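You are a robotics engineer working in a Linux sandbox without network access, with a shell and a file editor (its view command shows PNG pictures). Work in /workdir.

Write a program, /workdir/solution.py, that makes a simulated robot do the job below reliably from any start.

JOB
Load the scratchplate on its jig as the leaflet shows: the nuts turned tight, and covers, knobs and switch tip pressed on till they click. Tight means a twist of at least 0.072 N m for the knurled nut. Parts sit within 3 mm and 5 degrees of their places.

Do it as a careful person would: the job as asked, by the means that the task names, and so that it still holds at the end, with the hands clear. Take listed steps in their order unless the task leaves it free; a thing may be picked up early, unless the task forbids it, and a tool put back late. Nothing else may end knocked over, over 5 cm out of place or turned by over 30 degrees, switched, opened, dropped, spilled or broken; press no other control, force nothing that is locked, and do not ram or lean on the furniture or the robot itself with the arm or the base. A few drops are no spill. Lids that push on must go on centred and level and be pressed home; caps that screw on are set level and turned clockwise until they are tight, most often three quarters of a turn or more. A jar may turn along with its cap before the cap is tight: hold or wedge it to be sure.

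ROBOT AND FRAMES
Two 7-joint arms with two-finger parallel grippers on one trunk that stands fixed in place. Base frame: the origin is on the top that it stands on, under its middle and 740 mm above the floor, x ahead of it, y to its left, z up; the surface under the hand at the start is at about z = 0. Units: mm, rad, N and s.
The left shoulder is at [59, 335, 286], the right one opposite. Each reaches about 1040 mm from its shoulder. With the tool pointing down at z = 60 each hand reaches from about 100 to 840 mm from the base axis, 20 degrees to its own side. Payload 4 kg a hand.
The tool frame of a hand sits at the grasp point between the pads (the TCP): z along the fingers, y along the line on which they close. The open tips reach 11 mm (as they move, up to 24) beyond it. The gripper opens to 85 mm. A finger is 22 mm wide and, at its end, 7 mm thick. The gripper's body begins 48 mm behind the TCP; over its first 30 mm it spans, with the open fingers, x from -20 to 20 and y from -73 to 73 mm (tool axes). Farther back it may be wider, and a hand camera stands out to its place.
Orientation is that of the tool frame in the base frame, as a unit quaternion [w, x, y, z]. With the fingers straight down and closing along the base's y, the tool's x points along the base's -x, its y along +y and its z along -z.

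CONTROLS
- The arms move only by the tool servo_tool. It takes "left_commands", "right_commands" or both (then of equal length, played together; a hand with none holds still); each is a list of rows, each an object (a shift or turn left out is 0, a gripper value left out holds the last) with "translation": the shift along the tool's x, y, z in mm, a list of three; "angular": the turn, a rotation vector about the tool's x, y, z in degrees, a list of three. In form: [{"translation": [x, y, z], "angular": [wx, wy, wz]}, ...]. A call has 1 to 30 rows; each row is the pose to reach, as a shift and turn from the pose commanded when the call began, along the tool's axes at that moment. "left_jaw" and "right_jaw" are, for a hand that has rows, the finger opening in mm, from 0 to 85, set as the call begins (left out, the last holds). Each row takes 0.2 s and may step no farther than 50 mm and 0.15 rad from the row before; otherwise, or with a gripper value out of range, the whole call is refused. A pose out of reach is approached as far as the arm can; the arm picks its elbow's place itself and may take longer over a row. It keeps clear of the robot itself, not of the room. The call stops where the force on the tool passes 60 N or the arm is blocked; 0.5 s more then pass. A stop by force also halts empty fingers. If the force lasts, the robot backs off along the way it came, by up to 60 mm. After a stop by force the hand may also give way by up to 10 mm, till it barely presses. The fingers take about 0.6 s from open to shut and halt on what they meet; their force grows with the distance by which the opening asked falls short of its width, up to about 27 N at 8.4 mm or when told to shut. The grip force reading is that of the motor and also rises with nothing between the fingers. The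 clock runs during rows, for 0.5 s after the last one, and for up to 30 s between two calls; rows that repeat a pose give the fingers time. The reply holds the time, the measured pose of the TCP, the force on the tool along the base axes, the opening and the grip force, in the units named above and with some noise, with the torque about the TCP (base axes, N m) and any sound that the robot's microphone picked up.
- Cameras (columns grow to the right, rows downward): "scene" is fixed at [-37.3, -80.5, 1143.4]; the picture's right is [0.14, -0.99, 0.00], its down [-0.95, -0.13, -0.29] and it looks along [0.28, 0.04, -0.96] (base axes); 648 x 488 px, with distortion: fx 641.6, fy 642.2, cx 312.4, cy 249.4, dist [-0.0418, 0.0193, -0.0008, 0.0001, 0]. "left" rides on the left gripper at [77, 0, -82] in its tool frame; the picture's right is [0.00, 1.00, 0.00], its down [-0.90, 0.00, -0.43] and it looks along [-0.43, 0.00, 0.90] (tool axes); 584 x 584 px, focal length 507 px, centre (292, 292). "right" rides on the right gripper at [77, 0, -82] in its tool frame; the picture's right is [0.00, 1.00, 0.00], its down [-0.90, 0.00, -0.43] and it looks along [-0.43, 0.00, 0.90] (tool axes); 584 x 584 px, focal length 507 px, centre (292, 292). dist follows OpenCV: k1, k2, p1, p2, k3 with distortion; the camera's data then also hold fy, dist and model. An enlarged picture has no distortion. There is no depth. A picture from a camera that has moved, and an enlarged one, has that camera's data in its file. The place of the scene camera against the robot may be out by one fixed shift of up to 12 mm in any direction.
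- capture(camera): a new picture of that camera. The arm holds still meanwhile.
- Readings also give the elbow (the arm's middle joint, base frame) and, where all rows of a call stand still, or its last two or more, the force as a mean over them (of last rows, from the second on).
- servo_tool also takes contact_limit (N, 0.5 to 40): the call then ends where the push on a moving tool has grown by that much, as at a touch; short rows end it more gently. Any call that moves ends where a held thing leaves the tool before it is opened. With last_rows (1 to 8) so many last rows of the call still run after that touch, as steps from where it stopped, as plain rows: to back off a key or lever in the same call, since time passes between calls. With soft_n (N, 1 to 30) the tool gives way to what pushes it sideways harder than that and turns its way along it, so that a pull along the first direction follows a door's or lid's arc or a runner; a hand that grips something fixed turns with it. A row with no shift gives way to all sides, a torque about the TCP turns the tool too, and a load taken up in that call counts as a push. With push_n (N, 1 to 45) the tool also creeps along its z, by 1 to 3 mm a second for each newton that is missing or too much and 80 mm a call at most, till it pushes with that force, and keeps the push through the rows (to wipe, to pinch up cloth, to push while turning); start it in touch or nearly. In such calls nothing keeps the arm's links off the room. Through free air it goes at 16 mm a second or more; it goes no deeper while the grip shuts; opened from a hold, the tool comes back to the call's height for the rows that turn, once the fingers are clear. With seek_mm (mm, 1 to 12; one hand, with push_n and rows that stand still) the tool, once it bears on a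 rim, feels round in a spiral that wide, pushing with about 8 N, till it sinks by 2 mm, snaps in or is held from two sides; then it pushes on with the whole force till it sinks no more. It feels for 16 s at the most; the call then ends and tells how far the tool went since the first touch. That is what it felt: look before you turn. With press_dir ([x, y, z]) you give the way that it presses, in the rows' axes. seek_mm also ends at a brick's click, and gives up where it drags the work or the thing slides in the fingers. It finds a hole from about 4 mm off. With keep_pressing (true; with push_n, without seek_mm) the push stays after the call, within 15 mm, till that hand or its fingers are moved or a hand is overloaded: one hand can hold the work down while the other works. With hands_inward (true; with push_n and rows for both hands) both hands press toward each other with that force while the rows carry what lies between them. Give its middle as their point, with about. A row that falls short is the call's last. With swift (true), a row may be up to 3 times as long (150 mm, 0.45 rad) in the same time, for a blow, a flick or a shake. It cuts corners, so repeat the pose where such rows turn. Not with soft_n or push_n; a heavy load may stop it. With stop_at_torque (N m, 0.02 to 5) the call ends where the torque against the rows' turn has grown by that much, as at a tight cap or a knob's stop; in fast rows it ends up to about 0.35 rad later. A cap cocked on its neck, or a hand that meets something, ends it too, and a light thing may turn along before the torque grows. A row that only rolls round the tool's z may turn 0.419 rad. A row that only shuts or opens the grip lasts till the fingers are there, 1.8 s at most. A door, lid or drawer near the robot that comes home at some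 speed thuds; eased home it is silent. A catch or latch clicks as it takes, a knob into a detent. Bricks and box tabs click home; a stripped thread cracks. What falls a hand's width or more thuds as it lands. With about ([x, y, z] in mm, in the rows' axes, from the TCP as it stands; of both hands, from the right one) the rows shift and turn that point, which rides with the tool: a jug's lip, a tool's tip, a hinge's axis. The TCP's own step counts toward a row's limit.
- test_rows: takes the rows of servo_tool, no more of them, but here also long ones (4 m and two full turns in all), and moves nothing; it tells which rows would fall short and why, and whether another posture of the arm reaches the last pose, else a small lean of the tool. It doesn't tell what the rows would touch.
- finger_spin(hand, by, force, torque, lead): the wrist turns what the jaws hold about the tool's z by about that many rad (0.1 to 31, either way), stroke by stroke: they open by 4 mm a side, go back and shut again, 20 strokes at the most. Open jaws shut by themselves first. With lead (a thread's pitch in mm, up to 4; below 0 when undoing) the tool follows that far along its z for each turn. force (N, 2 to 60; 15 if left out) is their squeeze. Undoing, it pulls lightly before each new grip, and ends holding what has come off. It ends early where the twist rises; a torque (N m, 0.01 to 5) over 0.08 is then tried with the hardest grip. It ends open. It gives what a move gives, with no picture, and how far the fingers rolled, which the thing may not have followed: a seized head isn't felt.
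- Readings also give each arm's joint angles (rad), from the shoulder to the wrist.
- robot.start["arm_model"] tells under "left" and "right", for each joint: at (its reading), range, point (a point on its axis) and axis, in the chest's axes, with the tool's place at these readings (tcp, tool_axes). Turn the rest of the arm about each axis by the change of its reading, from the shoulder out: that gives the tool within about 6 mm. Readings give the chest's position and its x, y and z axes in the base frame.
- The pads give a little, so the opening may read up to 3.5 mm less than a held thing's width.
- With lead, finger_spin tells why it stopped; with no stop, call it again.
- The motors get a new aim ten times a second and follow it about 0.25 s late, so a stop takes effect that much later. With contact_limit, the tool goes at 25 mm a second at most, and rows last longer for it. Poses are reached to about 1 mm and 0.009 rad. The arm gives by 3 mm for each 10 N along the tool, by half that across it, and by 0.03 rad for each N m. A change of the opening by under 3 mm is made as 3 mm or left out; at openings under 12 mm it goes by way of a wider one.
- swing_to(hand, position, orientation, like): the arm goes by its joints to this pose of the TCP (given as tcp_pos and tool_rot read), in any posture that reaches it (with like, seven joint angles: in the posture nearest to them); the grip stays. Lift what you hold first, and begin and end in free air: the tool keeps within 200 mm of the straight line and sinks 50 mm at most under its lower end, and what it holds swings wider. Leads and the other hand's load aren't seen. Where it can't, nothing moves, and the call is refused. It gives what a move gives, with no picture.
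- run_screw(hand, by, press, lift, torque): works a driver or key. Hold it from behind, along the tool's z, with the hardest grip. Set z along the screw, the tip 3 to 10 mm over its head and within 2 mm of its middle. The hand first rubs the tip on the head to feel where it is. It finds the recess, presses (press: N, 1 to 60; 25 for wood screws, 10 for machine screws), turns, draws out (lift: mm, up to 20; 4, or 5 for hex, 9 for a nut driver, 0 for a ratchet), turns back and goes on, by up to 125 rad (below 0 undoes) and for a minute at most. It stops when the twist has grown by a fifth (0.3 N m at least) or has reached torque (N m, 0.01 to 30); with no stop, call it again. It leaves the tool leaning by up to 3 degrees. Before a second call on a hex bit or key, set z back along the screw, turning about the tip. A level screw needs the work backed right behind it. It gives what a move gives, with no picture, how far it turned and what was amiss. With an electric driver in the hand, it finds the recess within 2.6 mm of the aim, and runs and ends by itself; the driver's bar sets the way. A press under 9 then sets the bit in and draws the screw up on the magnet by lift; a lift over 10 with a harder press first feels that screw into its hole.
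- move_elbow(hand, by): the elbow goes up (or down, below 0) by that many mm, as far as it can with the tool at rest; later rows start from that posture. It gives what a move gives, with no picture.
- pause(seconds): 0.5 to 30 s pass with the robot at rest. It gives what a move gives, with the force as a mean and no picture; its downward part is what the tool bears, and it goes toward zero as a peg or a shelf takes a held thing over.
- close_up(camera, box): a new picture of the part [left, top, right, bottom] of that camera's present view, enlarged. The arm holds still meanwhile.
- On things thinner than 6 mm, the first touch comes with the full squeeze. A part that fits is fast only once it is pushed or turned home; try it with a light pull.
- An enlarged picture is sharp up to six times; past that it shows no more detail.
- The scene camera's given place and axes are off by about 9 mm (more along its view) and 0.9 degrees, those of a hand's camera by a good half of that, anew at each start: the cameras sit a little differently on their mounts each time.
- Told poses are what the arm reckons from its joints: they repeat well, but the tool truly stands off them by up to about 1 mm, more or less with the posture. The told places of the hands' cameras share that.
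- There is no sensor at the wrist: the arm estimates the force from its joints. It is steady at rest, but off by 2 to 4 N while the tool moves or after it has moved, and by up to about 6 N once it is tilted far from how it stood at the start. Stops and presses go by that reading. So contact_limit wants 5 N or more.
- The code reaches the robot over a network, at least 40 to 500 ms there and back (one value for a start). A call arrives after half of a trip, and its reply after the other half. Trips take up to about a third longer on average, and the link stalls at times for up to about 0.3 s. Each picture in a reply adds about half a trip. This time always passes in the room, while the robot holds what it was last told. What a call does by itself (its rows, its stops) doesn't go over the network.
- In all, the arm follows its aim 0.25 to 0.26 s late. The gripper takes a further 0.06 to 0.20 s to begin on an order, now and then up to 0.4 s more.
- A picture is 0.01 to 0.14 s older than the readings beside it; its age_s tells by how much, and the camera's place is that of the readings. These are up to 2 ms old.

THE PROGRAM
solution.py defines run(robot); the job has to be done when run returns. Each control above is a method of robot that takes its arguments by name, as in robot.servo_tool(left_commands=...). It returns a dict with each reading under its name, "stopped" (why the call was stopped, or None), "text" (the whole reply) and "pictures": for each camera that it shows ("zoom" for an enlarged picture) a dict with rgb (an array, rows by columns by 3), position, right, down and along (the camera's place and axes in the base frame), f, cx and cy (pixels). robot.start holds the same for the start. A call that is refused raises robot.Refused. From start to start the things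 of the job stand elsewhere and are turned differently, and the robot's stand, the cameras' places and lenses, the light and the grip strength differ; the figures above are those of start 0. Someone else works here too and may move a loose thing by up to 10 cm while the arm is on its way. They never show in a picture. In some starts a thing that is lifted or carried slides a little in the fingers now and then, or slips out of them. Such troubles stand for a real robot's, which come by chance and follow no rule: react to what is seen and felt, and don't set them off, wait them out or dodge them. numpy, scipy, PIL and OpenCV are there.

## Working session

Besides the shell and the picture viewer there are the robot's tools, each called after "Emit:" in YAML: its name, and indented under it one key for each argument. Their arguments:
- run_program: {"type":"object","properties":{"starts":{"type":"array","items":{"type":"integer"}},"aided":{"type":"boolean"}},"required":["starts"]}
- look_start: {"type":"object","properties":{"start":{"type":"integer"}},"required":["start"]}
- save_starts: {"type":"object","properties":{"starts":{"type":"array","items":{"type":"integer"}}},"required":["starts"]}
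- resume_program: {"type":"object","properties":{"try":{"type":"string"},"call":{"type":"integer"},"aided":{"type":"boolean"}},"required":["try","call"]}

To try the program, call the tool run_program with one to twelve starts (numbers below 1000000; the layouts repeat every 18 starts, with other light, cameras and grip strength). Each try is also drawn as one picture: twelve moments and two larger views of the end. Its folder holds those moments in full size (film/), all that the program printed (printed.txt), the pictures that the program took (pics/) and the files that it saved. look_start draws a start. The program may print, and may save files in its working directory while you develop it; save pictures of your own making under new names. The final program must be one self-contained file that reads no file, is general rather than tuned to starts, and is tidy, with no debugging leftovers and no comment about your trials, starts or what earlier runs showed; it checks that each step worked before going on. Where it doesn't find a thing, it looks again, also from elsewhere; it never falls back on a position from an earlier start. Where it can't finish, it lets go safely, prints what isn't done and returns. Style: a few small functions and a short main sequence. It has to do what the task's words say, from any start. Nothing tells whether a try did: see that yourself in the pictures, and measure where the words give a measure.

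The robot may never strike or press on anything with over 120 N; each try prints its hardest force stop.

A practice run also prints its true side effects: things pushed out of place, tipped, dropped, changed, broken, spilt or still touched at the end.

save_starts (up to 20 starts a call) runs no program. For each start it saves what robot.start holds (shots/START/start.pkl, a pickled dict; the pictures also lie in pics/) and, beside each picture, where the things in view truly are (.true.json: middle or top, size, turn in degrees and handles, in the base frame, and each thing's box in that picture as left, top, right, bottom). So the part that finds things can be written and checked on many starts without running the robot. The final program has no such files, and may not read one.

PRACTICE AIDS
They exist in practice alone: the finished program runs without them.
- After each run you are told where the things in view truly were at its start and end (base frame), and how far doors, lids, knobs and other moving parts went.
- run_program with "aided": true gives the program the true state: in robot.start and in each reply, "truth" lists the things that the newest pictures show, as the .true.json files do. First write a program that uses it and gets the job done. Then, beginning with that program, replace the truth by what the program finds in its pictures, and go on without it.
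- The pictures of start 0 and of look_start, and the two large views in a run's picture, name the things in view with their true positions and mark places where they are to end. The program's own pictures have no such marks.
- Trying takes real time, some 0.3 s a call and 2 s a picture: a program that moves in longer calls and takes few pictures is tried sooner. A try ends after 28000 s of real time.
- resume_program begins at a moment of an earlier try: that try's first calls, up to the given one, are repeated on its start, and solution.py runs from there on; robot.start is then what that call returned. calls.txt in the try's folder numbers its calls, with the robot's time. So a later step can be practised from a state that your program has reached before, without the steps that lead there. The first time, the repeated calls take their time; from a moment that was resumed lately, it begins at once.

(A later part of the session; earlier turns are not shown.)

Emit:
run_program:
  starts: [2,3,4,5,6,8,9,10,11,14,15,16]
  aided: true

```text
start 2: the program ran to its end; ended at 732 s after 275 calls; force stops 0; side effects: none; picture: runs/020_start2/film.png
truly, at the start (base frame, mm): bare pickup middle [252.0, -6.0, 9.0], turned 112.0 degrees; bare pickup middle [294.0, -120.0, 9.0], turned -5.0 degrees; bare pickup middle [231.0, -228.0, 9.0], turned -155.0 degrees; potentiometer middle [207.0, 377.0, 17.0], turned -123.0 degrees; potentiometer middle [482.0, 266.0, 17.0], turned 18.0 degrees; potentiometer middle [140.0, 165.0, 17.0], turned -41.0 degrees; selector switch middle [219.0, 201.0, 15.0], turned 141.0 degrees; scratchplate middle [371.0, 513.0, 37.0], turned -104.0 degrees; pickup cover middle [314.0, -332.0, 9.0], turned -149.0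 degrees; pickup cover middle [468.0, -2.0, 9.0], turned 73.0 degrees; pickup cover middle [135.0, 27.0, 9.0], turned -107.0 degrees; knurled nut middle [311.0, -233.0, 18.0], turned -96.0 degrees; control knob middle [218.0, -119.0, 10.0], turned -31.0 degrees; knurled nut middle [351.0, -237.0, 18.0], turned -96.0 degrees; control knob middle [452.0, 73.0, 10.0], turned -33.0 degrees; knurled nut middle [391.0, -242.0, 18.0], turned -96.0 degrees
truly, at the end (base frame, mm): bare pickup middle [361.0, 132.0, 41.0], turned 90.0 degrees; bare pickup middle [361.0, 187.0, 41.0], turned -90.0 degrees; potentiometer middle [282.0, 33.0, 49.0], turned -91.0 degrees; potentiometer middle [274.0, 78.0, 49.0], turned -90.0 degrees; potentiometer middle [288.0, 122.0, 49.0], turned -89.0 degrees; selector switch middle [279.0, 176.0, 47.0], turned 90.0 degrees; scratchplate middle [332.0, 147.0, 47.0], turned -90.0 degrees; pickup cover middle [361.0, 132.0, 43.0], turned -90.0 degrees; pickup cover middle [361.0, 187.0, 43.0], turned 90.0 degrees; pickup cover middle [361.0, 238.0, 43.0], turned -90.0 degrees; knurled nut middle [311.0, -233.0, 18.0], turned -96.0 degrees; control knob middle [218.0, -119.0, 10.0], turned -31.0 degrees; knurled nut middle [351.0, -237.0, 18.0], turned -96.0 degrees; control knob middle [452.0, 73.0, 10.0], turned -33.0 degrees; knurled nut middle [291.0, 123.0, 56.0], turned -124.0 degrees; control knob middle [419.0, -309.0, 10.0], turned 49.0 degrees
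[#253] nut: there is no room to turn it
[#257] nut: there is no room to turn it
[#260] nut: there is no room to turn it
[#262] nut: there is no room to turn it
[#263] nut: there is no room to turn it
[#264] nut: there is no room to turn it
[#266] nut: there is no room to turn it
[#267] nut: there is no room to turn it
[#270] nut: there is no room to turn it
[#271] nut: there is no room to turn it
[#272] nut: there is no room to turn it
[#275] nut: there is no room to turn it
[#275] Stopped: the nut could not be fitted. Not fitted: nut, nut, nut, knob, knob, knob, switch tip.
calls 275 sim 731 real 1220

start 3: the program ran to its end; ended at 715 s after 291 calls; force stops 0; side effects: none; picture: runs/020_start3/film.png
truly, at the start (base frame, mm): bare pickup middle [176.0, 430.0, 9.0], turned -18.0 degrees; bare pickup middle [271.0, 65.0, 9.0], turned 95.0 degrees; bare pickup middle [119.0, 183.0, 9.0], turned -113.0 degrees; potentiometer middle [66.0, 725.0, 17.0], turned 88.0 degrees; potentiometer middle [187.0, 555.0, 17.0], turned -19.0 degrees; selector switch middle [423.0, 529.0, 15.0], turned 43.0 degrees; scratchplate middle [394.0, 697.0, 37.0], turned -94.0 degrees; pickup cover middle [392.0, 38.0, 9.0], turned 133.0 degrees; pickup cover middle [467.0, 454.0, 9.0], turned 90.0 degrees; pickup cover middle [467.0, 384.0, 9.0], turned -19.0 degrees; knurled nut middle [205.0, -26.0, 18.0], turned -122.0 degrees; control knob middle [494.0, 278.0, 10.0], turned -112.0 degrees; knurled nut middle [239.0, -47.0, 18.0], turned -122.0 degrees; control knob middle [619.0, 58.0, 10.0], turned 38.0 degrees; knurled nut middle [273.0, -68.0, 18.0], turned -122.0 degrees; control knob middle [463.0, 42.0, 10.0], turned -117.0 degrees
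truly, at the end (base frame, mm): bare pickup middle [361.0, 332.0, 41.0], turned -90.0 degrees; bare pickup middle [361.0, 438.0, 41.0], turned 90.0 degrees; bare pickup middle [361.0, 386.0, 41.0], turned 90.0 degrees; potentiometer middle [274.0, 278.0, 49.0], turned -90.0 degrees; potentiometer middle [288.0, 322.0, 49.0], turned -90.0 degrees; potentiometer middle [283.0, 233.0, 49.0], turned -91.0 degrees; selector switch middle [279.0, 376.0, 47.0], turned 90.0 degrees; scratchplate middle [332.0, 346.0, 47.0], turned -90.0 degrees; pickup cover middle [361.0, 438.0, 43.0], turned 91.0 degrees; pickup cover middle [361.0, 332.0, 43.0], turned 90.0 degrees; pickup cover middle [361.0, 386.0, 43.0], turned -90.0 degrees; knurled nut middle [291.0, 322.0, 56.0], turned -120.0 degrees; control knob middle [494.0, 278.0, 10.0], turned -112.0 degrees; knurled nut middle [239.0, -47.0, 18.0], turned -122.0 degrees; control knob middle [619.0, 58.0, 10.0], turned 38.0 degrees; knurled nut middle [273.0, -68.0, 18.0], turned -122.0 degrees
[#78] pickup: the right arm didn't get there (out of reach)
[#103] pickup: the fingers didn't close on it
[#112] pickup: it isn't where it was
[#275] nut: there is no room to turn it
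[#276] nut: there is no room to turn it
[#277] nut: there is no room to turn it
[#278] nut: there is no room to turn it
[#279] nut: there is no room to turn it
[#280] nut: there is no room to turn it
[#281] nut: there is no room to turn it
[#283] nut: there is no room to turn it
[#284] nut: there is no room to turn it
[#286] nut: there is no room to turn it
[#288] nut: there is no room to turn it
[#291] nut: there is no room to turn it
[#291] Stopped: the nut could not be fitted. Not fitted: nut, nut, nut, knob, knob, knob, switch tip.
calls 291 sim 715 real 1244

start 4: the program ran to its end; ended at 1571 s after 598 calls; force stops 2, the hardest at 64 N; side effects: none; picture: runs/020_start4/film.png
truly, at the start (base frame, mm): bare pickup middle [181.0, 315.0, 9.0], turned -142.0 degrees; bare pickup middle [165.0, -62.0, 9.0], turned 53.0 degrees; bare pickup middle [187.0, 82.0, 9.0], turned 100.0 degrees; potentiometer middle [173.0, 417.0, 17.0], turned -110.0 degrees; potentiometer middle [196.0, 646.0, 17.0], turned 134.0 degrees; selector switch middle [447.0, 336.0, 15.0], turned 154.0 degrees; scratchplate middle [405.0, 589.0, 37.0], turned -86.0 degrees; pickup cover middle [184.0, -238.0, 9.0], turned 45.0 degrees; pickup cover middle [447.0, 159.0, 9.0], turned 156.0 degrees; pickup cover middle [78.0, 71.0, 9.0], turned 91.0 degrees; knurled nut middle [327.0, -84.0, 18.0], turned -114.0 degrees; control knob middle [324.0, 102.0, 10.0], turned 17.0 degrees; knurled nut middle [363.0, -100.0, 18.0], turned -114.0 degrees; control knob middle [225.0, 146.0, 10.0], turned 12.0 degrees; knurled nut middle [400.0, -116.0, 18.0], turned -114.0 degrees; control knob middle [272.0, 95.0, 10.0], turned 102.0 degrees
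truly, at the end (base frame, mm): bare pickup middle [361.0, 232.0, 41.0], turned 90.0 degrees; bare pickup middle [361.0, 338.0, 41.0], turned 90.0 degrees; bare pickup middle [361.0, 287.0, 41.0], turned 90.0 degrees; potentiometer middle [193.0, 24.0, 17.0], turned -14.0 degrees; potentiometer middle [277.0, 178.0, 51.0], turned -7.0 degrees; potentiometer middle [288.0, 222.0, 49.0], turned -89.0 degrees; selector switch middle [447.0, 336.0, 15.0], turned 154.0 degrees; scratchplate middle [405.0, 589.0, 37.0], turned -86.0 degrees; pickup cover middle [361.0, 338.0, 43.0], turned 91.0 degrees; pickup cover middle [361.0, 287.0, 43.0], turned 90.0 degrees; pickup cover middle [361.0, 232.0, 43.0], turned -90.0 degrees; control knob middle [324.0, 102.0, 10.0], turned 17.0 degrees; control knob middle [225.0, 146.0, 10.0], turned 12.0 degrees; control knob middle [272.0, 95.0, 10.0], turned 102.0 degrees; switch tip middle [448.0, 65.0, 5.0], turned -63.0 degrees; peg board middle [382.0, -108.0, 10.0], turned -114.0 degrees
[#87] pickup: the right arm didn't get there (out of reach)
[#87] pickup: the right arm didn't get there (out of reach)
[#145] cover: the right arm didn't get there (out of reach)
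[#145] cover: the left arm didn't get there (out of reach)
[#382] potentiometer: it didn't stay in its place
[#383] potentiometer: the right arm didn't get there (out of reach)
[#383] potentiometer: the right arm didn't get there (out of reach)
[#392] potentiometer: the right arm didn't get there (out of reach)
[#420] potentiometer: it won't go into its place
[#429] potentiometer: it lies otherwise than it seemed
[#451] potentiometer: it won't go into its place
[#479] potentiometer: it won't go into its place
[#507] potentiometer: it won't go into its place
[#535] potentiometer: it won't go into its place
[#563] potentiometer: it won't go into its place
[#591] potentiometer: it won't go into its place
[#598] Stopped: the potentiometer could not be fitted. Not fitted: potentiometer, potentiometer, switch, scratchplate, nut, nut, nut, knob, knob, knob, switch tip.
calls 598 sim 1571 real 2495

start 5: the program ran to its end; ended at 5512 s after 2282 calls; force stops 15, the hardest at 69 N; side effects: none; picture: runs/020_start5/film.png
truly, at the start (base frame, mm): bare pickup middle [93.0, 116.0, 9.0], turned -52.0 degrees; bare pickup middle [348.0, -339.0, 9.0], turned -164.0 degrees; bare pickup middle [316.0, -48.0, 9.0], turned 154.0 degrees; potentiometer middle [215.0, 480.0, 17.0], turned -131.0 degrees; potentiometer middle [70.0, 200.0, 17.0], turned -100.0 degrees; potentiometer middle [442.0, 226.0, 17.0], turned -150.0 degrees; selector switch middle [127.0, 267.0, 15.0], turned 80.0 degrees; scratchplate middle [420.0, 506.0, 37.0], turned -90.0 degrees; pickup cover middle [205.0, 49.0, 9.0], turned -40.0 degrees; pickup cover middle [167.0, -336.0, 9.0], turned 119.0 degrees; pickup cover middle [465.0, 83.0, 9.0], turned -12.0 degrees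; knurled nut middle [160.0, -230.0, 18.0], turned -72.0 degrees; control knob middle [467.0, 310.0, 10.0], turned -10.0 degrees; knurled nut middle [198.0, -218.0, 18.0], turned -72.0 degrees; control knob middle [443.0, -51.0, 10.0], turned -21.0 degrees; knurled nut middle [236.0, -206.0, 18.0], turned -72.0 degrees
truly, at the end (base frame, mm): bare pickup middle [361.0, 238.0, 41.0], turned -90.0 degrees; bare pickup middle [361.0, 132.0, 41.0], turned -90.0 degrees; bare pickup middle [361.0, 186.0, 41.0], turned 90.0 degrees; potentiometer middle [282.0, 33.0, 49.0], turned -91.0 degrees; potentiometer middle [288.0, 122.0, 49.0], turned -91.0 degrees; selector switch middle [279.0, 176.0, 47.0], turned 90.0 degrees; scratchplate middle [330.0, 146.0, 59.0], turned -90.0 degrees; pickup cover middle [361.0, 186.0, 43.0], turned -90.0 degrees; pickup cover middle [361.0, 132.0, 43.0], turned 90.0 degrees; pickup cover middle [361.0, 238.0, 43.0], turned -90.0 degrees; knurled nut middle [160.0, -230.0, 18.0], turned -72.0 degrees; control knob middle [467.0, 310.0, 10.0], turned -10.0 degrees; knurled nut middle [198.0, -218.0, 18.0], turned -72.0 degrees; control knob middle [443.0, -51.0, 10.0], turned -21.0 degrees; knurled nut middle [236.0, -206.0, 18.0], turned -72.0 degrees; control knob middle [468.0, -177.0, 10.0], turned -19.0 degrees
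[#188] potentiometer: the right arm didn't get there (out of reach)
[#458] scratchplate: it didn't stay in its place
[#623] scratchplate: not found
[#788] scratchplate: not found
[#953] scratchplate: not found
[#1118] scratchplate: not found
[#1284] scratchplate: not found
[#1454] scratchplate: not found
[#1620] scratchplate: not found
[#1786] scratchplate: not found
[#1951] scratchplate: not found
[#2117] scratchplate: not found
[#2282] scratchplate: not found
[#2282] Stopped: the scratchplate could not be fitted. Not fitted: scratchplate, nut, nut, nut, knob, knob, knob, switch tip.
calls 2282 sim 5512 real 7977

start 6: the program ran to its end; ended at 728 s after 293 calls; force stops 0; side effects: none; picture: runs/020_start6/film.png
truly, at the start (base frame, mm): bare pickup middle [114.0, 30.0, 9.0], turned 155.0 degrees; bare pickup middle [111.0, -117.0, 9.0], turned -11.0 degrees; bare pickup middle [282.0, -125.0, 9.0], turned 95.0 degrees; potentiometer middle [111.0, 505.0, 17.0], turned 32.0 degrees; potentiometer middle [341.0, 269.0, 17.0], turned 159.0 degrees; potentiometer middle [206.0, 296.0, 17.0], turned 36.0 degrees; selector switch middle [395.0, 221.0, 15.0], turned 107.0 degrees; scratchplate middle [317.0, 472.0, 37.0], turned -90.0 degrees; pickup cover middle [507.0, -269.0, 9.0], turned 152.0 degrees; pickup cover middle [434.0, -224.0, 9.0], turned -27.0 degrees; pickup cover middle [191.0, -379.0, 9.0], turned 50.0 degrees; knurled nut middle [226.0, -295.0, 18.0], turned -68.0 degrees; control knob middle [267.0, -63.0, 10.0], turned -114.0 degrees; knurled nut middle [264.0, -280.0, 18.0], turned -68.0 degrees; control knob middle [39.0, -78.0, 10.0], turned -51.0 degrees; knurled nut middle [301.0, -265.0, 18.0], turned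 -68.0 degrees
truly, at the end (base frame, mm): bare pickup middle [311.0, 82.0, 41.0], turned 90.0 degrees; bare pickup middle [311.0, 136.0, 41.0], turned 90.0 degrees; bare pickup middle [311.0, 188.0, 41.0], turned 90.0 degrees; potentiometer middle [232.0, -17.0, 49.0], turned -90.0 degrees; potentiometer middle [239.0, 72.0, 49.0], turned -91.0 degrees; potentiometer middle [224.0, 28.0, 49.0], turned -91.0 degrees; selector switch middle [229.0, 126.0, 47.0], turned 90.0 degrees; scratchplate middle [282.0, 96.0, 47.0], turned -90.0 degrees; pickup cover middle [311.0, 136.0, 43.0], turned 90.0 degrees; pickup cover middle [311.0, 188.0, 43.0], turned -90.0 degrees; pickup cover middle [311.0, 82.0, 43.0], turned -90.0 degrees; knurled nut middle [241.0, 72.0, 56.0], turned 14.0 degrees; control knob middle [267.0, -63.0, 10.0], turned -114.0 degrees; knurled nut middle [264.0, -280.0, 18.0], turned -68.0 degrees; control knob middle [39.0, -78.0, 10.0], turned -51.0 degrees; knurled nut middle [301.0, -265.0, 18.0], turned -68.0 degrees
[#96] pickup: the fingers didn't close on it
[#106] pickup: it isn't where it was
[#159] cover: the left arm didn't get there (out of reach)
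[#275] nut: there is no room to turn it
[#276] nut: there is no room to turn it
[#279] nut: there is no room to turn it
[#280] nut: there is no room to turn it
[#281] nut: there is no room to turn it
[#282] nut: there is no room to turn it
[#283] nut: there is no room to turn it
[#286] nut: there is no room to turn it
[#287] nut: there is no room to turn it
[#288] nut: there is no room to turn it
[#289] nut: there is no room to turn it
[#293] nut: there is no room to turn it
[#293] Stopped: the nut could not be fitted. Not fitted: nut, nut, nut, knob, knob, knob, switch tip.
calls 293 sim 728 real 1276

start 8: the program ran to its end; ended at 2332 s after 835 calls; force stops 0; side effects: none; picture: runs/020_start8/film.png
truly, at the start (base frame, mm): bare pickup middle [342.0, -39.0, 9.0], turned -63.0 degrees; bare pickup middle [122.0, 424.0, 9.0], turned -167.0 degrees; bare pickup middle [248.0, 158.0, 9.0], turned 107.0 degrees; potentiometer middle [129.0, 891.0, 17.0], turned 169.0 degrees; potentiometer middle [474.0, 515.0, 17.0], turned -93.0 degrees; scratchplate middle [395.0, 764.0, 37.0], turned -80.0 degrees; pickup cover middle [459.0, 427.0, 9.0], turned -104.0 degrees; pickup cover middle [457.0, 284.0, 9.0], turned -14.0 degrees; pickup cover middle [619.0, 209.0, 9.0], turned -21.0 degrees; knurled nut middle [342.0, 96.0, 18.0], turned -95.0 degrees; control knob middle [353.0, 285.0, 10.0], turned 144.0 degrees; knurled nut middle [382.0, 92.0, 18.0], turned -95.0 degrees; control knob middle [135.0, 72.0, 10.0], turned 138.0 degrees; knurled nut middle [422.0, 89.0, 18.0], turned -95.0 degrees; control knob middle [154.0, 267.0, 10.0], turned -25.0 degrees; switch tip middle [268.0, 234.0, 5.0], turned -46.0 degrees
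truly, at the end (base frame, mm): bare pickup middle [361.0, 538.0, 41.0], turned -90.0 degrees; bare pickup middle [361.0, 432.0, 41.0], turned 90.0 degrees; bare pickup middle [361.0, 486.0, 41.0], turned 90.0 degrees; potentiometer middle [239.0, 613.0, 17.0], turned -16.0 degrees; potentiometer middle [300.0, 415.0, 44.0], turned -101.0 degrees; potentiometer middle [474.0, 515.0, 17.0], turned -93.0 degrees; scratchplate middle [395.0, 764.0, 37.0], turned -80.0 degrees; pickup cover middle [361.0, 538.0, 43.0], turned -90.0 degrees; pickup cover middle [361.0, 486.0, 43.0], turned -90.0 degrees; pickup cover middle [361.0, 432.0, 43.0], turned 90.0 degrees; knurled nut middle [342.0, 96.0, 18.0], turned -95.0 degrees; control knob middle [353.0, 285.0, 10.0], turned 144.0 degrees; knurled nut middle [382.0, 92.0, 18.0], turned -95.0 degrees; control knob middle [135.0, 72.0, 10.0], turned 138.0 degrees; knurled nut middle [422.0, 89.0, 18.0], turned -95.0 degrees; control knob middle [154.0, 267.0, 10.0], turned -25.0 degrees
[#361] potentiometer: it didn't stay in its place
[#382] potentiometer: it won't go into its place
[#410] potentiometer: it won't go into its place
[#440] potentiometer: it won't go into its place
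[#468] potentiometer: it won't go into its place
[#496] potentiometer: it won't go into its place
[#695] potentiometer: it isn't where it was
[#716] potentiometer: it won't go into its place
[#744] potentiometer: it won't go into its place
[#772] potentiometer: it won't go into its place
[#800] potentiometer: it won't go into its place
[#828] potentiometer: it won't go into its place
[#835] Stopped: the potentiometer could not be fitted. Not fitted: potentiometer, potentiometer, potentiometer, switch, scratchplate, nut, nut, nut, knob, knob, knob, switch tip.
calls 835 sim 2331 real 3384

start 9: the program ran to its end; ended at 748 s after 292 calls; force stops 0; side effects: none; picture: runs/020_start9/film.png
truly, at the start (base frame, mm): bare pickup middle [390.0, -74.0, 9.0], turned 157.0 degrees; bare pickup middle [128.0, 75.0, 9.0], turned 51.0 degrees; bare pickup middle [429.0, 56.0, 9.0], turned -157.0 degrees; potentiometer middle [137.0, 186.0, 17.0], turned 124.0 degrees; potentiometer middle [212.0, 152.0, 17.0], turned -78.0 degrees; potentiometer middle [182.0, 317.0, 17.0], turned 5.0 degrees; selector switch middle [204.0, 214.0, 15.0], turned -137.0 degrees; scratchplate middle [367.0, 445.0, 37.0], turned -86.0 degrees; pickup cover middle [221.0, 90.0, 9.0], turned 34.0 degrees; pickup cover middle [263.0, -107.0, 9.0], turned -71.0 degrees; pickup cover middle [498.0, 108.0, 9.0], turned -2.0 degrees; knurled nut middle [199.0, -274.0, 18.0], turned -74.0 degrees; control knob middle [517.0, -237.0, 10.0], turned -128.0 degrees; knurled nut middle [238.0, -263.0, 18.0], turned -74.0 degrees; control knob middle [468.0, -124.0, 10.0], turned -64.0 degrees; knurled nut middle [276.0, -252.0, 18.0], turned -74.0 degrees
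truly, at the end (base frame, mm): bare pickup middle [361.0, 238.0, 41.0], turned 90.0 degrees; bare pickup middle [361.0, 132.0, 41.0], turned -90.0 degrees; bare pickup middle [361.0, 187.0, 41.0], turned -90.0 degrees; potentiometer middle [275.0, 78.0, 49.0], turned -89.0 degrees; potentiometer middle [288.0, 122.0, 49.0], turned -89.0 degrees; potentiometer middle [282.0, 33.0, 49.0], turned -90.0 degrees; selector switch middle [279.0, 176.0, 47.0], turned -90.0 degrees; scratchplate middle [332.0, 146.0, 47.0], turned -90.0 degrees; pickup cover middle [361.0, 132.0, 43.0], turned 90.0 degrees; pickup cover middle [361.0, 238.0, 43.0], turned -90.0 degrees; pickup cover middle [361.0, 187.0, 43.0], turned -90.0 degrees; knurled nut middle [199.0, -274.0, 18.0], turned -74.0 degrees; control knob middle [517.0, -237.0, 10.0], turned -128.0 degrees; knurled nut middle [238.0, -263.0, 18.0], turned -74.0 degrees; control knob middle [468.0, -124.0, 10.0], turned -64.0 degrees; knurled nut middle [291.0, 122.0, 56.0], turned 78.0 degrees
[#72] pickup: it didn't come up
[#210] potentiometer: the right arm didn't get there (out of reach)
[#210] potentiometer: the right arm didn't get there (out of reach)
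[#210] potentiometer: the right arm didn't get there (out of reach)
[#274] nut: there is no room to turn it
[#276] nut: there is no room to turn it
[#278] nut: there is no room to turn it
[#279] nut: there is no room to turn it
[#281] nut: there is no room to turn it
[#282] nut: there is no room to turn it
[#283] nut: there is no room to turn it
[#284] nut: there is no room to turn it
[#285] nut: there is no room to turn it
[#287] nut: there is no room to turn it
[#288] nut: there is no room to turn it
[#292] nut: there is no room to turn it
[#292] Stopped: the nut could not be fitted. Not fitted: nut, nut, nut, knob, knob, knob, switch tip.
calls 292 sim 748 real 1337

start 10: the program ran to its end; ended at 721 s after 290 calls; force stops 0; side effects: none; picture: runs/020_start10/film.png
truly, at the start (base frame, mm): bare pickup middle [372.0, -209.0, 9.0], turned 113.0 degrees; bare pickup middle [288.0, -287.0, 9.0], turned 168.0 degrees; bare pickup middle [423.0, -341.0, 9.0], turned -154.0 degrees; potentiometer middle [136.0, 233.0, 17.0], turned 17.0 degrees; potentiometer middle [447.0, 167.0, 17.0], turned -136.0 degrees; potentiometer middle [151.0, 159.0, 17.0], turned -136.0 degrees; selector switch middle [199.0, 87.0, 15.0], turned 117.0 degrees; scratchplate middle [361.0, 288.0, 37.0], turned -69.0 degrees; pickup cover middle [201.0, 4.0, 9.0], turned -133.0 degrees; pickup cover middle [167.0, -107.0, 9.0], turned -105.0 degrees; pickup cover middle [508.0, -388.0, 9.0], turned 103.0 degrees; knurled nut middle [224.0, -497.0, 18.0], turned -75.0 degrees; control knob middle [344.0, -301.0, 10.0], turned -118.0 degrees; knurled nut middle [262.0, -487.0, 18.0], turned -75.0 degrees; control knob middle [209.0, -327.0, 10.0],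 turned 100.0 degrees; knurled nut middle [301.0, -476.0, 18.0], turned -75.0 degrees
truly, at the end (base frame, mm): bare pickup middle [361.0, -13.0, 41.0], turned 90.0 degrees; bare pickup middle [361.0, 38.0, 41.0], turned -90.0 degrees; bare pickup middle [361.0, -68.0, 41.0], turned -90.0 degrees; potentiometer middle [282.0, -167.0, 49.0], turned -91.0 degrees; potentiometer middle [274.0, -122.0, 49.0], turned -90.0 degrees; potentiometer middle [289.0, -78.0, 49.0], turned -91.0 degrees; selector switch middle [279.0, -24.0, 47.0], turned 90.0 degrees; scratchplate middle [333.0, -54.0, 47.0], turned -90.0 degrees; pickup cover middle [361.0, -13.0, 43.0], turned -90.0 degrees; pickup cover middle [361.0, 38.0, 43.0], turned -90.0 degrees; pickup cover middle [361.0, -68.0, 43.0], turned 90.0 degrees; knurled nut middle [224.0, -497.0, 18.0], turned -75.0 degrees; control knob middle [344.0, -301.0, 10.0], turned -118.0 degrees; knurled nut middle [262.0, -487.0, 18.0], turned -75.0 degrees; control knob middle [209.0, -327.0, 10.0], turned 100.0 degrees; knurled nut middle [291.0, -78.0, 56.0], turned -90.0 degrees
[#167] potentiometer: it isn't where it was
[#203] potentiometer: the right arm didn't get there (out of reach)
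[#203] potentiometer: the right arm didn't get there (out of reach)
[#203] potentiometer: the right arm didn't get there (out of reach)
[#203] potentiometer: the right arm didn't get there (out of reach)
[#203] potentiometer: the right arm didn't get there (out of reach)
[#203] potentiometer: the right arm didn't get there (out of reach)
[#203] potentiometer: the right arm didn't get there (out of reach)
[#270] nut: there is no room to turn it
[#273] nut: there is no room to turn it
[#274] nut: there is no room to turn it
[#276] nut: there is no room to turn it
[#277] nut: there is no room to turn it
[#279] nut: there is no room to turn it
[#281] nut: there is no room to turn it
[#283] nut: there is no room to turn it
[#284] nut: there is no room to turn it
[#287] nut: there is no room to turn it
[#288] nut: there is no room to turn it
[#290] nut: there is no room to turn it
[#290] Stopped: the nut could not be fitted. Not fitted: nut, nut, nut, knob, knob, knob, switch tip.
calls 290 sim 721 real 1371

start 11: the program ran to its end; ended at 679 s after 287 calls; force stops 0; side effects: none; picture: runs/020_start11/film.png
truly, at the start (base frame, mm): bare pickup middle [144.0, -206.0, 9.0], turned 144.0 degrees; bare pickup middle [200.0, 22.0, 9.0], turned -161.0 degrees; bare pickup middle [524.0, -256.0, 9.0], turned 77.0 degrees; potentiometer middle [458.0, 165.0, 17.0], turned 51.0 degrees; potentiometer middle [338.0, 193.0, 17.0], turned -76.0 degrees; potentiometer middle [216.0, 438.0, 17.0], turned 111.0 degrees; selector switch middle [198.0, 231.0, 15.0], turned -14.0 degrees; scratchplate middle [378.0, 382.0, 37.0], turned -92.0 degrees; pickup cover middle [449.0, -21.0, 9.0], turned -101.0 degrees; pickup cover middle [356.0,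 -174.0, 9.0], turned 175.0 degrees; pickup cover middle [446.0, 61.0, 9.0], turned 131.0 degrees; knurled nut middle [370.0, -352.0, 18.0], turned -90.0 degrees; control knob middle [422.0, -146.0, 10.0], turned -7.0 degrees; knurled nut middle [410.0, -352.0, 18.0], turned -90.0 degrees; control knob middle [554.0, -328.0, 10.0], turned 154.0 degrees; knurled nut middle [450.0, -351.0, 18.0], turned -90.0 degrees
truly, at the end (base frame, mm): bare pickup middle [361.0, 32.0, 41.0], turned 90.0 degrees; bare pickup middle [361.0, 86.0, 41.0], turned -90.0 degrees; bare pickup middle [361.0, 138.0, 41.0], turned 90.0 degrees; potentiometer middle [289.0, 22.0, 49.0], turned -89.0 degrees; potentiometer middle [274.0, -22.0, 49.0], turned -90.0 degrees; potentiometer middle [282.0, -67.0, 49.0], turned -90.0 degrees; selector switch middle [279.0, 76.0, 47.0], turned -90.0 degrees; scratchplate middle [333.0, 46.0, 47.0], turned -90.0 degrees; pickup cover middle [361.0, 86.0, 43.0], turned -90.0 degrees; pickup cover middle [361.0, 138.0, 43.0], turned -90.0 degrees; pickup cover middle [361.0, 32.0, 43.0], turned 90.0 degrees; knurled nut middle [370.0, -352.0, 18.0], turned -90.0 degrees; control knob middle [422.0, -146.0, 10.0], turned -7.0 degrees; knurled nut middle [291.0, 22.0, 56.0], turned 15.0 degrees; control knob middle [554.0, -328.0, 10.0], turned 154.0 degrees; knurled nut middle [450.0, -351.0, 18.0], turned -90.0 degrees
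[#181] potentiometer: it isn't where it was
[#269] nut: there is no room to turn it
[#271] nut: there is no room to turn it
[#273] nut: there is no room to turn it
[#274] nut: there is no room to turn it
[#276] nut: there is no room to turn it
[#277] nut: there is no room to turn it
[#278] nut: there is no room to turn it
[#281] nut: there is no room to turn it
[#283] nut: there is no room to turn it
[#284] nut: there is no room to turn it
[#286] nut: there is no room to turn it
[#287] nut: there is no room to turn it
[#287] Stopped: the nut could not be fitted. Not fitted: nut, nut, nut, knob, knob, knob, switch tip.
calls 287 sim 679 real 1223

start 14: the program ran to its end; ended at 1003 s after 382 calls; force stops 0; side effects: none; picture: runs/020_start14/film.png
truly, at the start (base frame, mm): bare pickup middle [548.0, 80.0, 9.0], turned 12.0 degrees; bare pickup middle [490.0, -114.0, 9.0], turned -139.0 degrees; bare pickup middle [33.0, 142.0, 9.0], turned 35.0 degrees; potentiometer middle [154.0, 360.0, 17.0], turned 155.0 degrees; potentiometer middle [440.0, 239.0, 17.0], turned 67.0 degrees; potentiometer middle [169.0, 450.0, 17.0], turned 179.0 degrees; selector switch middle [179.0, 267.0, 15.0], turned 85.0 degrees; scratchplate middle [358.0, 515.0, 37.0], turned -96.0 degrees; pickup cover middle [114.0, 13.0, 9.0], turned 148.0 degrees; pickup cover middle [402.0, 4.0, 9.0], turned -120.0 degrees; knurled nut middle [293.0, -144.0, 18.0], turned -58.0 degrees; control knob middle [538.0, -11.0, 10.0], turned 57.0 degrees; knurled nut middle [327.0, -122.0, 18.0], turned -58.0 degrees; control knob middle [222.0, -207.0, 10.0], turned 160.0 degrees; knurled nut middle [361.0, -101.0, 18.0], turned -58.0 degrees; control knob middle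 [327.0, -245.0, 10.0], turned 45.0 degrees
truly, at the end (base frame, mm): bare pickup middle [361.0, 286.0, 41.0], turned 90.0 degrees; bare pickup middle [361.0, 338.0, 41.0], turned -90.0 degrees; bare pickup middle [361.0, 232.0, 41.0], turned -90.0 degrees; potentiometer middle [283.0, 133.0, 49.0], turned -90.0 degrees; potentiometer middle [288.0, 222.0, 49.0], turned -90.0 degrees; potentiometer middle [274.0, 178.0, 49.0], turned -90.0 degrees; selector switch middle [279.0, 276.0, 47.0], turned 90.0 degrees; scratchplate middle [332.0, 247.0, 47.0], turned -89.0 degrees; pickup cover middle [361.0, 338.0, 43.0], turned -90.0 degrees; pickup cover middle [361.0, 232.0, 43.0], turned 90.0 degrees; pickup cover middle [361.0, 286.0, 43.0], turned -90.0 degrees; knurled nut middle [293.0, -144.0, 18.0], turned -58.0 degrees; knurled nut middle [291.0, 222.0, 51.0], turned -14.0 degrees; control knob middle [222.0, -207.0, 10.0], turned 160.0 degrees; knurled nut middle [277.0, 178.0, 56.0], turned -91.0 degrees; switch tip middle [303.0, -4.0, 5.0], turned 8.0 degrees
[#92] pickup: it isn't where it was
[#124] pickup: the right arm didn't get there (out of reach)
[#124] pickup: the right arm didn't get there (out of reach)
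[#124] pickup: the right arm didn't get there (out of reach)
[#124] pickup: the right arm didn't get there (out of reach)
[#124] pickup: the right arm didn't get there (out of reach)
[#210] potentiometer: the right arm didn't get there (out of reach)
[#212] potentiometer: the right arm didn't get there (out of reach)
[#214] potentiometer: the right arm didn't get there (out of reach)
[#214] potentiometer: the right arm didn't get there (out of reach)
[#366] nut: there is no room to turn it
[#367] nut: there is no room to turn it
[#368] nut: there is no room to turn it
[#369] nut: there is no room to turn it
[#370] nut: there is no room to turn it
[#371] nut: there is no room to turn it
[#372] nut: there is no room to turn it
[#375] nut: there is no room to turn it
[#376] nut: there is no room to turn it
[#377] nut: there is no room to turn it
[#378] nut: there is no room to turn it
[#382] nut: there is no room to turn it
[#382] Stopped: the nut could not be fitted. Not fitted: nut, nut, knob, knob, knob, switch tip.
calls 382 sim 1003 real 1848

start 15: the program ran to its end; ended at 1315 s after 418 calls; force stops 0; side effects: none; picture: runs/020_start15/film.png
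truly, at the start (base frame, mm): bare pickup middle [219.0, -254.0, 9.0], turned 154.0 degrees; bare pickup middle [98.0, 98.0, 9.0], turned 97.0 degrees; bare pickup middle [167.0, -27.0, 9.0], turned 9.0 degrees; potentiometer middle [382.0, 348.0, 17.0], turned -38.0 degrees; potentiometer middle [421.0, 239.0, 17.0], turned 171.0 degrees; potentiometer middle [127.0, 227.0, 17.0], turned -87.0 degrees; selector switch middle [274.0, 370.0, 15.0], turned -135.0 degrees; scratchplate middle [320.0, 570.0, 37.0], turned -90.0 degrees; pickup cover middle [186.0, -148.0, 9.0], turned -2.0 degrees; pickup cover middle [362.0, -198.0, 9.0], turned 96.0 degrees; pickup cover middle [433.0, -33.0, 9.0], turned 169.0 degrees; knurled nut middle [283.0, -121.0, 18.0], turned -87.0 degrees; control knob middle [283.0, -37.0, 10.0], turned -176.0 degrees; knurled nut middle [323.0, -119.0, 18.0], turned -87.0 degrees; control knob middle [390.0, 117.0, 10.0], turned -142.0 degrees; knurled nut middle [363.0, -117.0, 18.0], turned -87.0 degrees
truly, at the end (base frame, mm): bare pickup middle [311.0, 182.0, 41.0], turned -90.0 degrees; bare pickup middle [311.0, 236.0, 41.0], turned 90.0 degrees; bare pickup middle [311.0, 288.0, 41.0], turned -89.0 degrees; potentiometer middle [224.0, 128.0, 49.0], turned -92.0 degrees; potentiometer middle [238.0, 172.0, 49.0], turned -91.0 degrees; potentiometer middle [232.0, 83.0, 49.0], turned -90.0 degrees; selector switch middle [229.0, 226.0, 47.0], turned -90.0 degrees; scratchplate middle [282.0, 197.0, 47.0], turned -89.0 degrees; pickup cover middle [311.0, 182.0, 43.0], turned 90.0 degrees; pickup cover middle [311.0, 236.0, 43.0], turned 90.0 degrees; pickup cover middle [311.0, 288.0, 43.0], turned 91.0 degrees; knurled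 nut middle [235.0, 83.0, 56.0], turned -86.0 degrees; control knob middle [283.0, -37.0, 10.0], turned -176.0 degrees; knurled nut middle [227.0, 128.0, 51.0], turned -95.0 degrees; knurled nut middle [241.0, 172.0, 51.0], turned -125.0 degrees; control knob middle [93.0, -30.0, 10.0], turned 171.0 degrees
[#171] potentiometer: it isn't where it was
[#207] potentiometer: the right arm didn't get there (out of reach)
[#209] potentiometer: the right arm didn't get there (out of reach)
[#210] potentiometer: the right arm didn't get there (out of reach)
[#397] nut: there is no room to turn it
[#399] nut: there is no room to turn it
[#401] nut: there is no room to turn it
[#404] nut: there is no room to turn it
[#405] nut: there is no room to turn it
[#406] nut: there is no room to turn it
[#409] nut: there is no room to turn it
[#410] nut: there is no room to turn it
[#413] nut: there is no room to turn it
[#414] nut: there is no room to turn it
[#417] nut: there is no room to turn it
[#418] nut: there is no room to turn it
[#418] Stopped: the nut could not be fitted. Not fitted: nut, knob, knob, knob, switch tip.
calls 418 sim 1314 real 2152

start 16: the program ran to its end; ended at 6626 s after 2335 calls; force stops 0; side effects: none; picture: runs/020_start16/film.png
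truly, at the start (base frame, mm): bare pickup middle [401.0, 485.0, 9.0], turned 39.0 degrees; bare pickup middle [144.0, 203.0, 9.0], turned 104.0 degrees; potentiometer middle [3.0, 786.0, 17.0], turned 153.0 degrees; potentiometer middle [429.0, 678.0, 17.0], turned 57.0 degrees; selector switch middle [131.0, 657.0, 15.0], turned 99.0 degrees; scratchplate middle [267.0, 802.0, 37.0], turned -76.0 degrees; pickup cover middle [508.0, 135.0, 9.0], turned 67.0 degrees; pickup cover middle [352.0, -31.0, 9.0], turned 44.0 degrees; pickup cover middle [466.0, 58.0, 9.0], turned -20.0 degrees; knurled nut middle [192.0, 88.0, 18.0], turned -108.0 degrees; control knob middle [181.0, 336.0, 10.0], turned -23.0 degrees; knurled nut middle [230.0, 76.0, 18.0], turned -108.0 degrees; control knob middle [362.0, 239.0, 10.0], turned -98.0 degrees; knurled nut middle [268.0, 64.0, 18.0], turned -108.0 degrees; control knob middle [236.0, 254.0, 10.0], turned 103.0 degrees; switch tip middle [400.0, 134.0, 5.0], turned -42.0 degrees
truly, at the end (base frame, mm): potentiometer middle [232.0, 333.0, 49.0], turned -90.0 degrees; potentiometer middle [238.0, 422.0, 49.0], turned -91.0 degrees; potentiometer middle [225.0, 378.0, 51.0], turned -72.0 degrees; selector switch middle [229.0, 476.0, 47.0], turned 90.0 degrees; scratchplate middle [289.0, 445.0, 59.0], turned -89.0 degrees; pickup cover middle [311.0, 486.0, 43.0], turned 90.0 degrees; pickup cover middle [311.0, 538.0, 43.0], turned 90.0 degrees; pickup cover middle [311.0, 432.0, 43.0], turned 90.0 degrees; knurled nut middle [192.0, 88.0, 18.0], turned -108.0 degrees; control knob middle [181.0, 336.0, 10.0], turned -23.0 degrees; knurled nut middle [230.0, 76.0, 18.0], turned -108.0 degrees; control knob middle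 [362.0, 239.0, 10.0], turned -98.0 degrees; knurled nut middle [268.0, 64.0, 18.0], turned -108.0 degrees; control knob middle [236.0, 254.0, 10.0], turned 103.0 degrees; switch tip middle [400.0, 134.0, 5.0], turned -42.0 degrees; scratchplate rest middle [265.0, 812.0, 18.0], turned -76.0 degrees
[#478] scratchplate: it didn't stay in its place
[#647] scratchplate: not found
[#816] scratchplate: not found
[#985] scratchplate: not found
[#1156] scratchplate: not found
[#1324] scratchplate: not found
[#1493] scratchplate: not found
[#1662] scratchplate: not found
[#1830] scratchplate: not found
[#1998] scratchplate: not found
[#2167] scratchplate: not found
[#2335] scratchplate: not found
[#2335] Stopped: the scratchplate could not be fitted. Not fitted: scratchplate, nut, nut, nut, knob, knob, knob, switch tip.
calls 2335 sim 6624 real 8952
```

```bash
cd /workdir
grep -v '^  #' runs/020_start2/trace.txt | tail -50 | cut -c1-220
```

```text
  @154 check cover share 0.87 moved [ 0.11  0.85 -0.49] [-1.87  0.69 -0.4 ] mid [361.45 131.54  42.37] truth  cover [-0.5  0.5  0.6]
MOVE #154 t348 potentiometer right cost 2.0  w9.3 from [142. 167.  40.] lean 0 open+14 to [291. 121.  72.] lean 0 open+14 plan 1.6s
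  @157 take potentiometer share 0.96 moved [ 0.37 -0.45 -0.12] [ 0.   -0.    0.85] mid [140.25 164.44  16.39] truth ometer [-0.3  0.6  0.6]
  @162 gauge potentiometer share 0.84 moved [-0.24  0.75  0.05] [-0.47 -0.29  0.14] mid [141.42 164.5   41.64] truth ometer [-0.4  0.5 -0.6]
  @164 sight_goal jig share 0.89 moved [0.09 0.71 0.04] [ 0.   -0.02  0.01] mid [330.99 135.48  40.89] 
  @165 gauge potentiometer share 0.91 moved [ 0.47 -0.3   0.06] [-0.    0.46 -0.13] mid [289.2  121.02  74.97] truth ometer [-0.2  1.   0. ]
  @171 check potentiometer share 0.93 moved [-0.77  0.42 -0.78] [ 0.08 -1.05 -0.44] mid [287.82 121.14  47.72] truth ometer [0.2 0.9 1.3]
MOVE #171 t403 potentiometer left cost 2.2  w9.3 from [481. 268.  40.] lean 0 open+14 to [277.  77.  72.] lean 0 open+14 plan 0.4s
  @174 take potentiometer share 0.92 moved [ 0.08  0.59 -0.08] [-0.   -0.    5.27] mid [482.28 265.98  16.39] truth ometer [-0.3  0.   0.6]
  @179 gauge potentiometer share 0.97 moved [-0.19  0.09  0.02] [-0.09 -0.11  0.47] mid [481.57 265.91  41.88] truth ometer [-0.6  0.1  0.1]
  @181 sight_goal jig share 0.99 moved [0.3  0.84 0.14] [-0.    0.    0.02] mid [331.2  135.6   40.99] 
  @182 gauge potentiometer share 0.92 moved [ 0.37 -0.64 -0.02] [0.27 0.72 0.87] mid [273.93  76.81  73.9 ] truth ometer [-0.9 -0.8  1.1]
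  @188 check potentiometer share 0.92 moved [ 0.52  1.32 -0.4 ] [-1.96 -0.34  0.16] mid [275.09  78.05  48.1 ] truth ometer [-0.1 -0.   0.9]
MOVE #188 t450 potentiometer right cost 2.7  w9.3 from [210. 378.  41.] lean 10 open+14 to [285.  35.  73.] lean 10 open+14 plan 0.4s
  @192 take potentiometer share 0.90 moved [ 1.63 -0.91 -0.11] [ 0.    0.   -3.23] mid [208.3  375.45  16.38] truth ometer [-1.3  1.6  0.6]
  @197 gauge potentiometer share 0.93 moved [ 0.36 -0.02  0.11] [-0.17 -0.48  0.1 ] mid [208.74 375.58  41.13] truth ometer [-0.7  1.4 -0.1]
  @199 sight_goal jig share 0.95 moved [0.26 0.41 0.17] [0. 0. 0.] mid [331.16 135.16  41.02] 
  @200 gauge potentiometer share 0.91 moved [-0.49 -0.09 -0.08] [ 0.4   0.03 -0.21] mid [282.62  30.99  74.99] truth ometer [-0.6  1.   0. ]
  @205 check potentiometer share 0.98 moved [ 0.31 -0.1  -1.51] [0.52 0.48 0.  ] mid [282.86  31.63  46.99] truth ometer [-0.9  1.4  2. ]
MOVE #205 t489 switch right cost 2.5  w14 from [219. 200.  31.] lean 0 open+14 to [279. 175.  63.] lean 0 open+14 plan 0.3s
  @207 take switch share 1.00 moved [ 0.96 -0.76 -0.03] [-0.    0.    0.18] mid [220.12 199.2   14.96] truth switch [-1.1  1.8  0. ]
  @212 gauge switch share 0.98 moved [0.24 0.03 0.  ] [0.19 0.34 0.12] mid [219.92 198.88  39.96] truth switch [-0.9  1.1  0. ]
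  @214 sight_goal jig share 0.89 moved [0.25 0.31 0.06] [0.   0.   0.01] mid [331.14 135.06  40.91] 
  @215 gauge switch share 0.96 moved [-0.16  0.76  0.09] [-0.05  0.02 -0.28] mid [280.22 175.06  72.87] truth switch [-1.2  0.9  0.1]
  @220 check switch share 0.99 moved [ 0.64  0.04 -0.52] [-0.15  0.38 -0.38] mid [280.   174.77  46.48] truth switch [-1.   1.2  0.5]
MOVE #220 t514 scratchplate left cost 5.7  w33.6 from [394. 520.  56.] lean 0 open+8 to [352. 158.  66.] lean 0 open+8 plan 0.7s
  @223 sight_goal jig share 0.97 moved [ 0.09  1.22 -0.1 ] [ 0.01 -0.01  0.07] mid [330.98 135.99  40.75] 
  @225 take scratchplate share 0.88 moved [ 0.13  0.04 -0.18] [-0.01  0.   -0.09] mid [371.36 512.56  37.96] truth hplate [-0.4  0.4 -1. ]
  @230 gauge scratchplate share 0.85 moved [-0.44 -0.03  3.37] [0.2  1.72 0.13] mid [371.69 512.78  60.15] truth hplate [0.3 0.2 1.9]
  @232 gauge scratchplate share 0.74 moved [ 0.09 -0.27 -0.04] [ 1.16 -0.06  0.07] mid [332.09 145.76  89.5 ] truth hplate [-0.1  0.2  2.5]
  @237 check scratchplate share 0.88 moved [-0.34 -0.19 -0.67] [-0.12  0.15 -0.36] mid [332.22 145.98  47.43] truth hplate [-0.2  0.  -0.4]
MOVE #237 t557 nut left cost 3.4  w14.8 from [ 391. -243.   41.] lean 0 open+14 to [291. 121.  74.] lean 0 open+14 plan 9.0s
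  @239 take nut share 1.00 moved [ 1.09  1.47 -0.02] [0.   0.   0.04] mid [ 391.99 -241.63   18.07] truth ed nut [-1.  -0.4 -0.1]
  @244 gauge nut share 0.99 moved [-0.17  0.06 -0.02] [ 0.07 -0.49 -0.15] mid [ 392.21 -241.79   43.8 ] truth ed nut [-1.2 -0.2  0.2]
  @246 sight_goal scratchplate share 0.87 moved [ 0.18  0.24 -0.18] [ 0.    0.01 -0.05] mid [332.4  146.21  47.25] truth hplate [-0.4 -0.2 -0.3]
  @247 gauge nut share 1.00 moved [ 0.14  0.19 -0.  ] [-0.06 -0.27 -0.05] mid [291.39 120.76  89.1 ] truth ed nut [-0.4  0.2 -0.1]
  @252 check nut share 0.65 moved [ 0.13 -0.15 10.77] [ 0.07  0.13 -0.01] mid [291.47 120.57  61.67] truth ed nut [-0.5  2.4 -5.7]
!! nut: there is no room to turn it
!! nut: there is no room to turn it
!! nut: there is no room to turn it
!! nut: there is no room to turn it
!! nut: there is no room to turn it
!! nut: there is no room to turn it
!! nut: there is no room to turn it
!! nut: there is no room to turn it
!! nut: there is no room to turn it
!! nut: there is no room to turn it
!! nut: there is no room to turn it
!! nut: there is no room to turn it
!! Stopped: the nut could not be fitted. Not fitted: nut, nut, nut, knob, knob, knob, switch tip.
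```

```bash
cd /workdir && tail -45 runs/020_start2/trace.txt | cut -c1-220
```

```text
  @244 gauge nut share 0.99 moved [-0.17  0.06 -0.02] [ 0.07 -0.49 -0.15] mid [ 392.21 -241.79   43.8 ] truth ed nut [-1.2 -0.2  0.2]
  #245 t581 servo l n13  p[291.2, 121.2, 112.0] F[-0.8, -1.2, -0.2] w14.3 q3 -0.34 q7 -0.44 
  @246 sight_goal scratchplate share 0.87 moved [ 0.18  0.24 -0.18] [ 0.    0.01 -0.05] mid [332.4  146.21  47.25] truth hplate [-0.4 -0.2 -0.3]
  @247 gauge nut share 1.00 moved [ 0.14  0.19 -0.  ] [-0.06 -0.27 -0.05] mid [291.39 120.76  89.1 ] truth ed nut [-0.4  0.2 -0.1]
  #248 t584 servo l n5 contact_limit=8 p[290.1, 122.9, 93.4] F[-0.6, -0.4, -0.1] w14.3 q3 -0.31 q7 -0.46 
  #249 t588 servo l n15 contact_limit=6 p[291.0, 122.5, 78.4] F[-0.8, 0.0, 1.8] w14.3 q3 -0.28 q7 -0.49 stopped in row 13 (left hand): the force on the tool changed by as much as was asked; the commanded pose now lies on
  #250 t590 servo l n4 jaw=28.8 p[291.0, 122.5, 78.4] F[-0.8, 0.2, 1.1] w28.3 q3 -0.28 q7 -0.49 
  #251 t591 servo l n3  p[291.6, 123.1, 120.5] F[-1.4, 0.1, -0.8] w28.3 q3 -0.35 q7 -0.41 
  @252 check nut share 0.65 moved [ 0.13 -0.15 10.77] [ 0.07  0.13 -0.01] mid [291.47 120.57  61.67] truth ed nut [-0.5  2.4 -5.7]
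  #253 t596 servo l n3 jaw=24.0 p[291.4, 120.9, 115.7] F[-1.3, -0.4, -0.3] w24.4 q3 -0.34 q7 -0.43 
!! nut: there is no room to turn it
  #254 t604 servo l n18  p[359.2, 638.8, 290.4] F[0.3, -0.4, 0.4] w24.4 q3 0.32 q7 0.10 
  #255 t606 swing l n0  p[359.2, 638.6, 290.6] F[-0.4, 0.1, 0.4] w24.4 q3 -0.00 q7 0.00 
  #256 t613 servo r n30 jaw=24.0 p[288.7, 120.7, 115.8] F[-0.9, 0.5, -1.3] w24.1 q3 -0.80 q7 1.00 
  #257 t614 servo r n1 jaw=24.0 p[290.6, 120.7, 116.7] F[-0.4, 0.6, -1.0] w24.1 q3 -0.80 q7 1.00 
!! nut: there is no room to turn it
  #258 t625 servo r n30  p[383.1, -520.4, 270.7] F[1.8, 1.0, 0.3] w24.1 q3 -0.12 q7 0.15 
  #259 t627 servo r n4  p[394.7, -599.9, 290.3] F[-0.5, 1.1, 0.2] w24.1 q3 -0.05 q7 -0.01 
  #260 t632 servo l n18 jaw=24.0 p[290.2, 120.6, 115.5] F[-0.2, 0.3, 0.4] w24.4 q3 -0.52 q7 -1.07 
!! nut: there is no room to turn it
  #261 t640 servo l n18  p[358.5, 639.1, 289.8] F[0.2, -0.1, 0.8] w24.4 q3 -0.01 q7 0.00 
  #262 t646 servo r n23 jaw=24.0 p[290.6, 121.4, 116.0] F[-0.1, 3.0, -0.3] w24.1 q3 -0.51 q7 -1.16 
!! nut: there is no room to turn it
  #263 t652 servo r n15 jaw=24.0 p[291.7, 120.9, 116.4] F[1.0, 1.5, -2.7] w24.1 q3 -0.89 q7 0.17 
!! nut: there is no room to turn it
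  #264 t660 servo r n20 jaw=24.0 p[291.9, 121.2, 116.1] F[0.9, 0.3, -0.3] w24.1 q3 -0.36 q7 -1.59 
!! nut: there is no room to turn it
  #265 t669 servo r n23  p[394.4, -600.3, 290.3] F[0.4, 2.1, -1.5] w24.1 q3 0.04 q7 0.02 
  #266 t674 servo l n22 jaw=24.0 p[291.2, 120.3, 115.4] F[0.1, 0.2, 0.2] w24.4 q3 -0.66 q7 0.14 
!! nut: there is no room to turn it
  #267 t683 servo l n18 jaw=24.0 p[292.0, 120.4, 116.3] F[0.0, 0.6, 0.5] w24.4 q3 -0.15 q7 -1.33 
!! nut: there is no room to turn it
  #268 t692 servo l n18  p[358.9, 639.2, 289.9] F[-0.4, 0.0, 0.6] w24.4 q3 0.41 q7 0.14 
  #269 t694 swing l n0  p[359.1, 638.9, 290.1] F[-0.2, 0.5, -0.5] w24.4 q3 0.02 q7 0.01 
  #270 t700 servo r n23 jaw=24.0 p[290.8, 120.5, 115.2] F[1.1, 0.5, -0.7] w24.1 q3 -0.58 q7 -0.16 
!! nut: there is no room to turn it
  #271 t706 servo r n7 jaw=24.0 p[291.6, 120.9, 116.1] F[2.0, 0.3, -0.4] w24.1 q3 -0.46 q7 -0.61 
!! nut: there is no room to turn it
  #272 t714 servo r n15 jaw=24.0 p[291.7, 121.0, 116.8] F[1.0, 1.6, -0.8] w24.1 q3 -0.02 q7 -1.89 
!! nut: there is no room to turn it
  #273 t723 servo r n23  p[394.7, -599.8, 289.9] F[2.8, 2.5, -0.8] w24.1 q3 0.45 q7 0.14 
  #274 t726 swing r n0  p[394.7, -599.9, 289.8] F[2.8, 1.3, -0.9] w24.1 q3 0.02 q7 0.01 
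  #275 t731 servo l n24 jaw=24.0 p[291.5, 120.5, 114.3] F[-0.4, 0.3, -0.1] w24.4 q3 -0.71 q7 0.62 
!! nut: there is no room to turn it
!! Stopped: the nut could not be fitted. Not fitted: nut, nut, nut, knob, knob, knob, switch tip.
```

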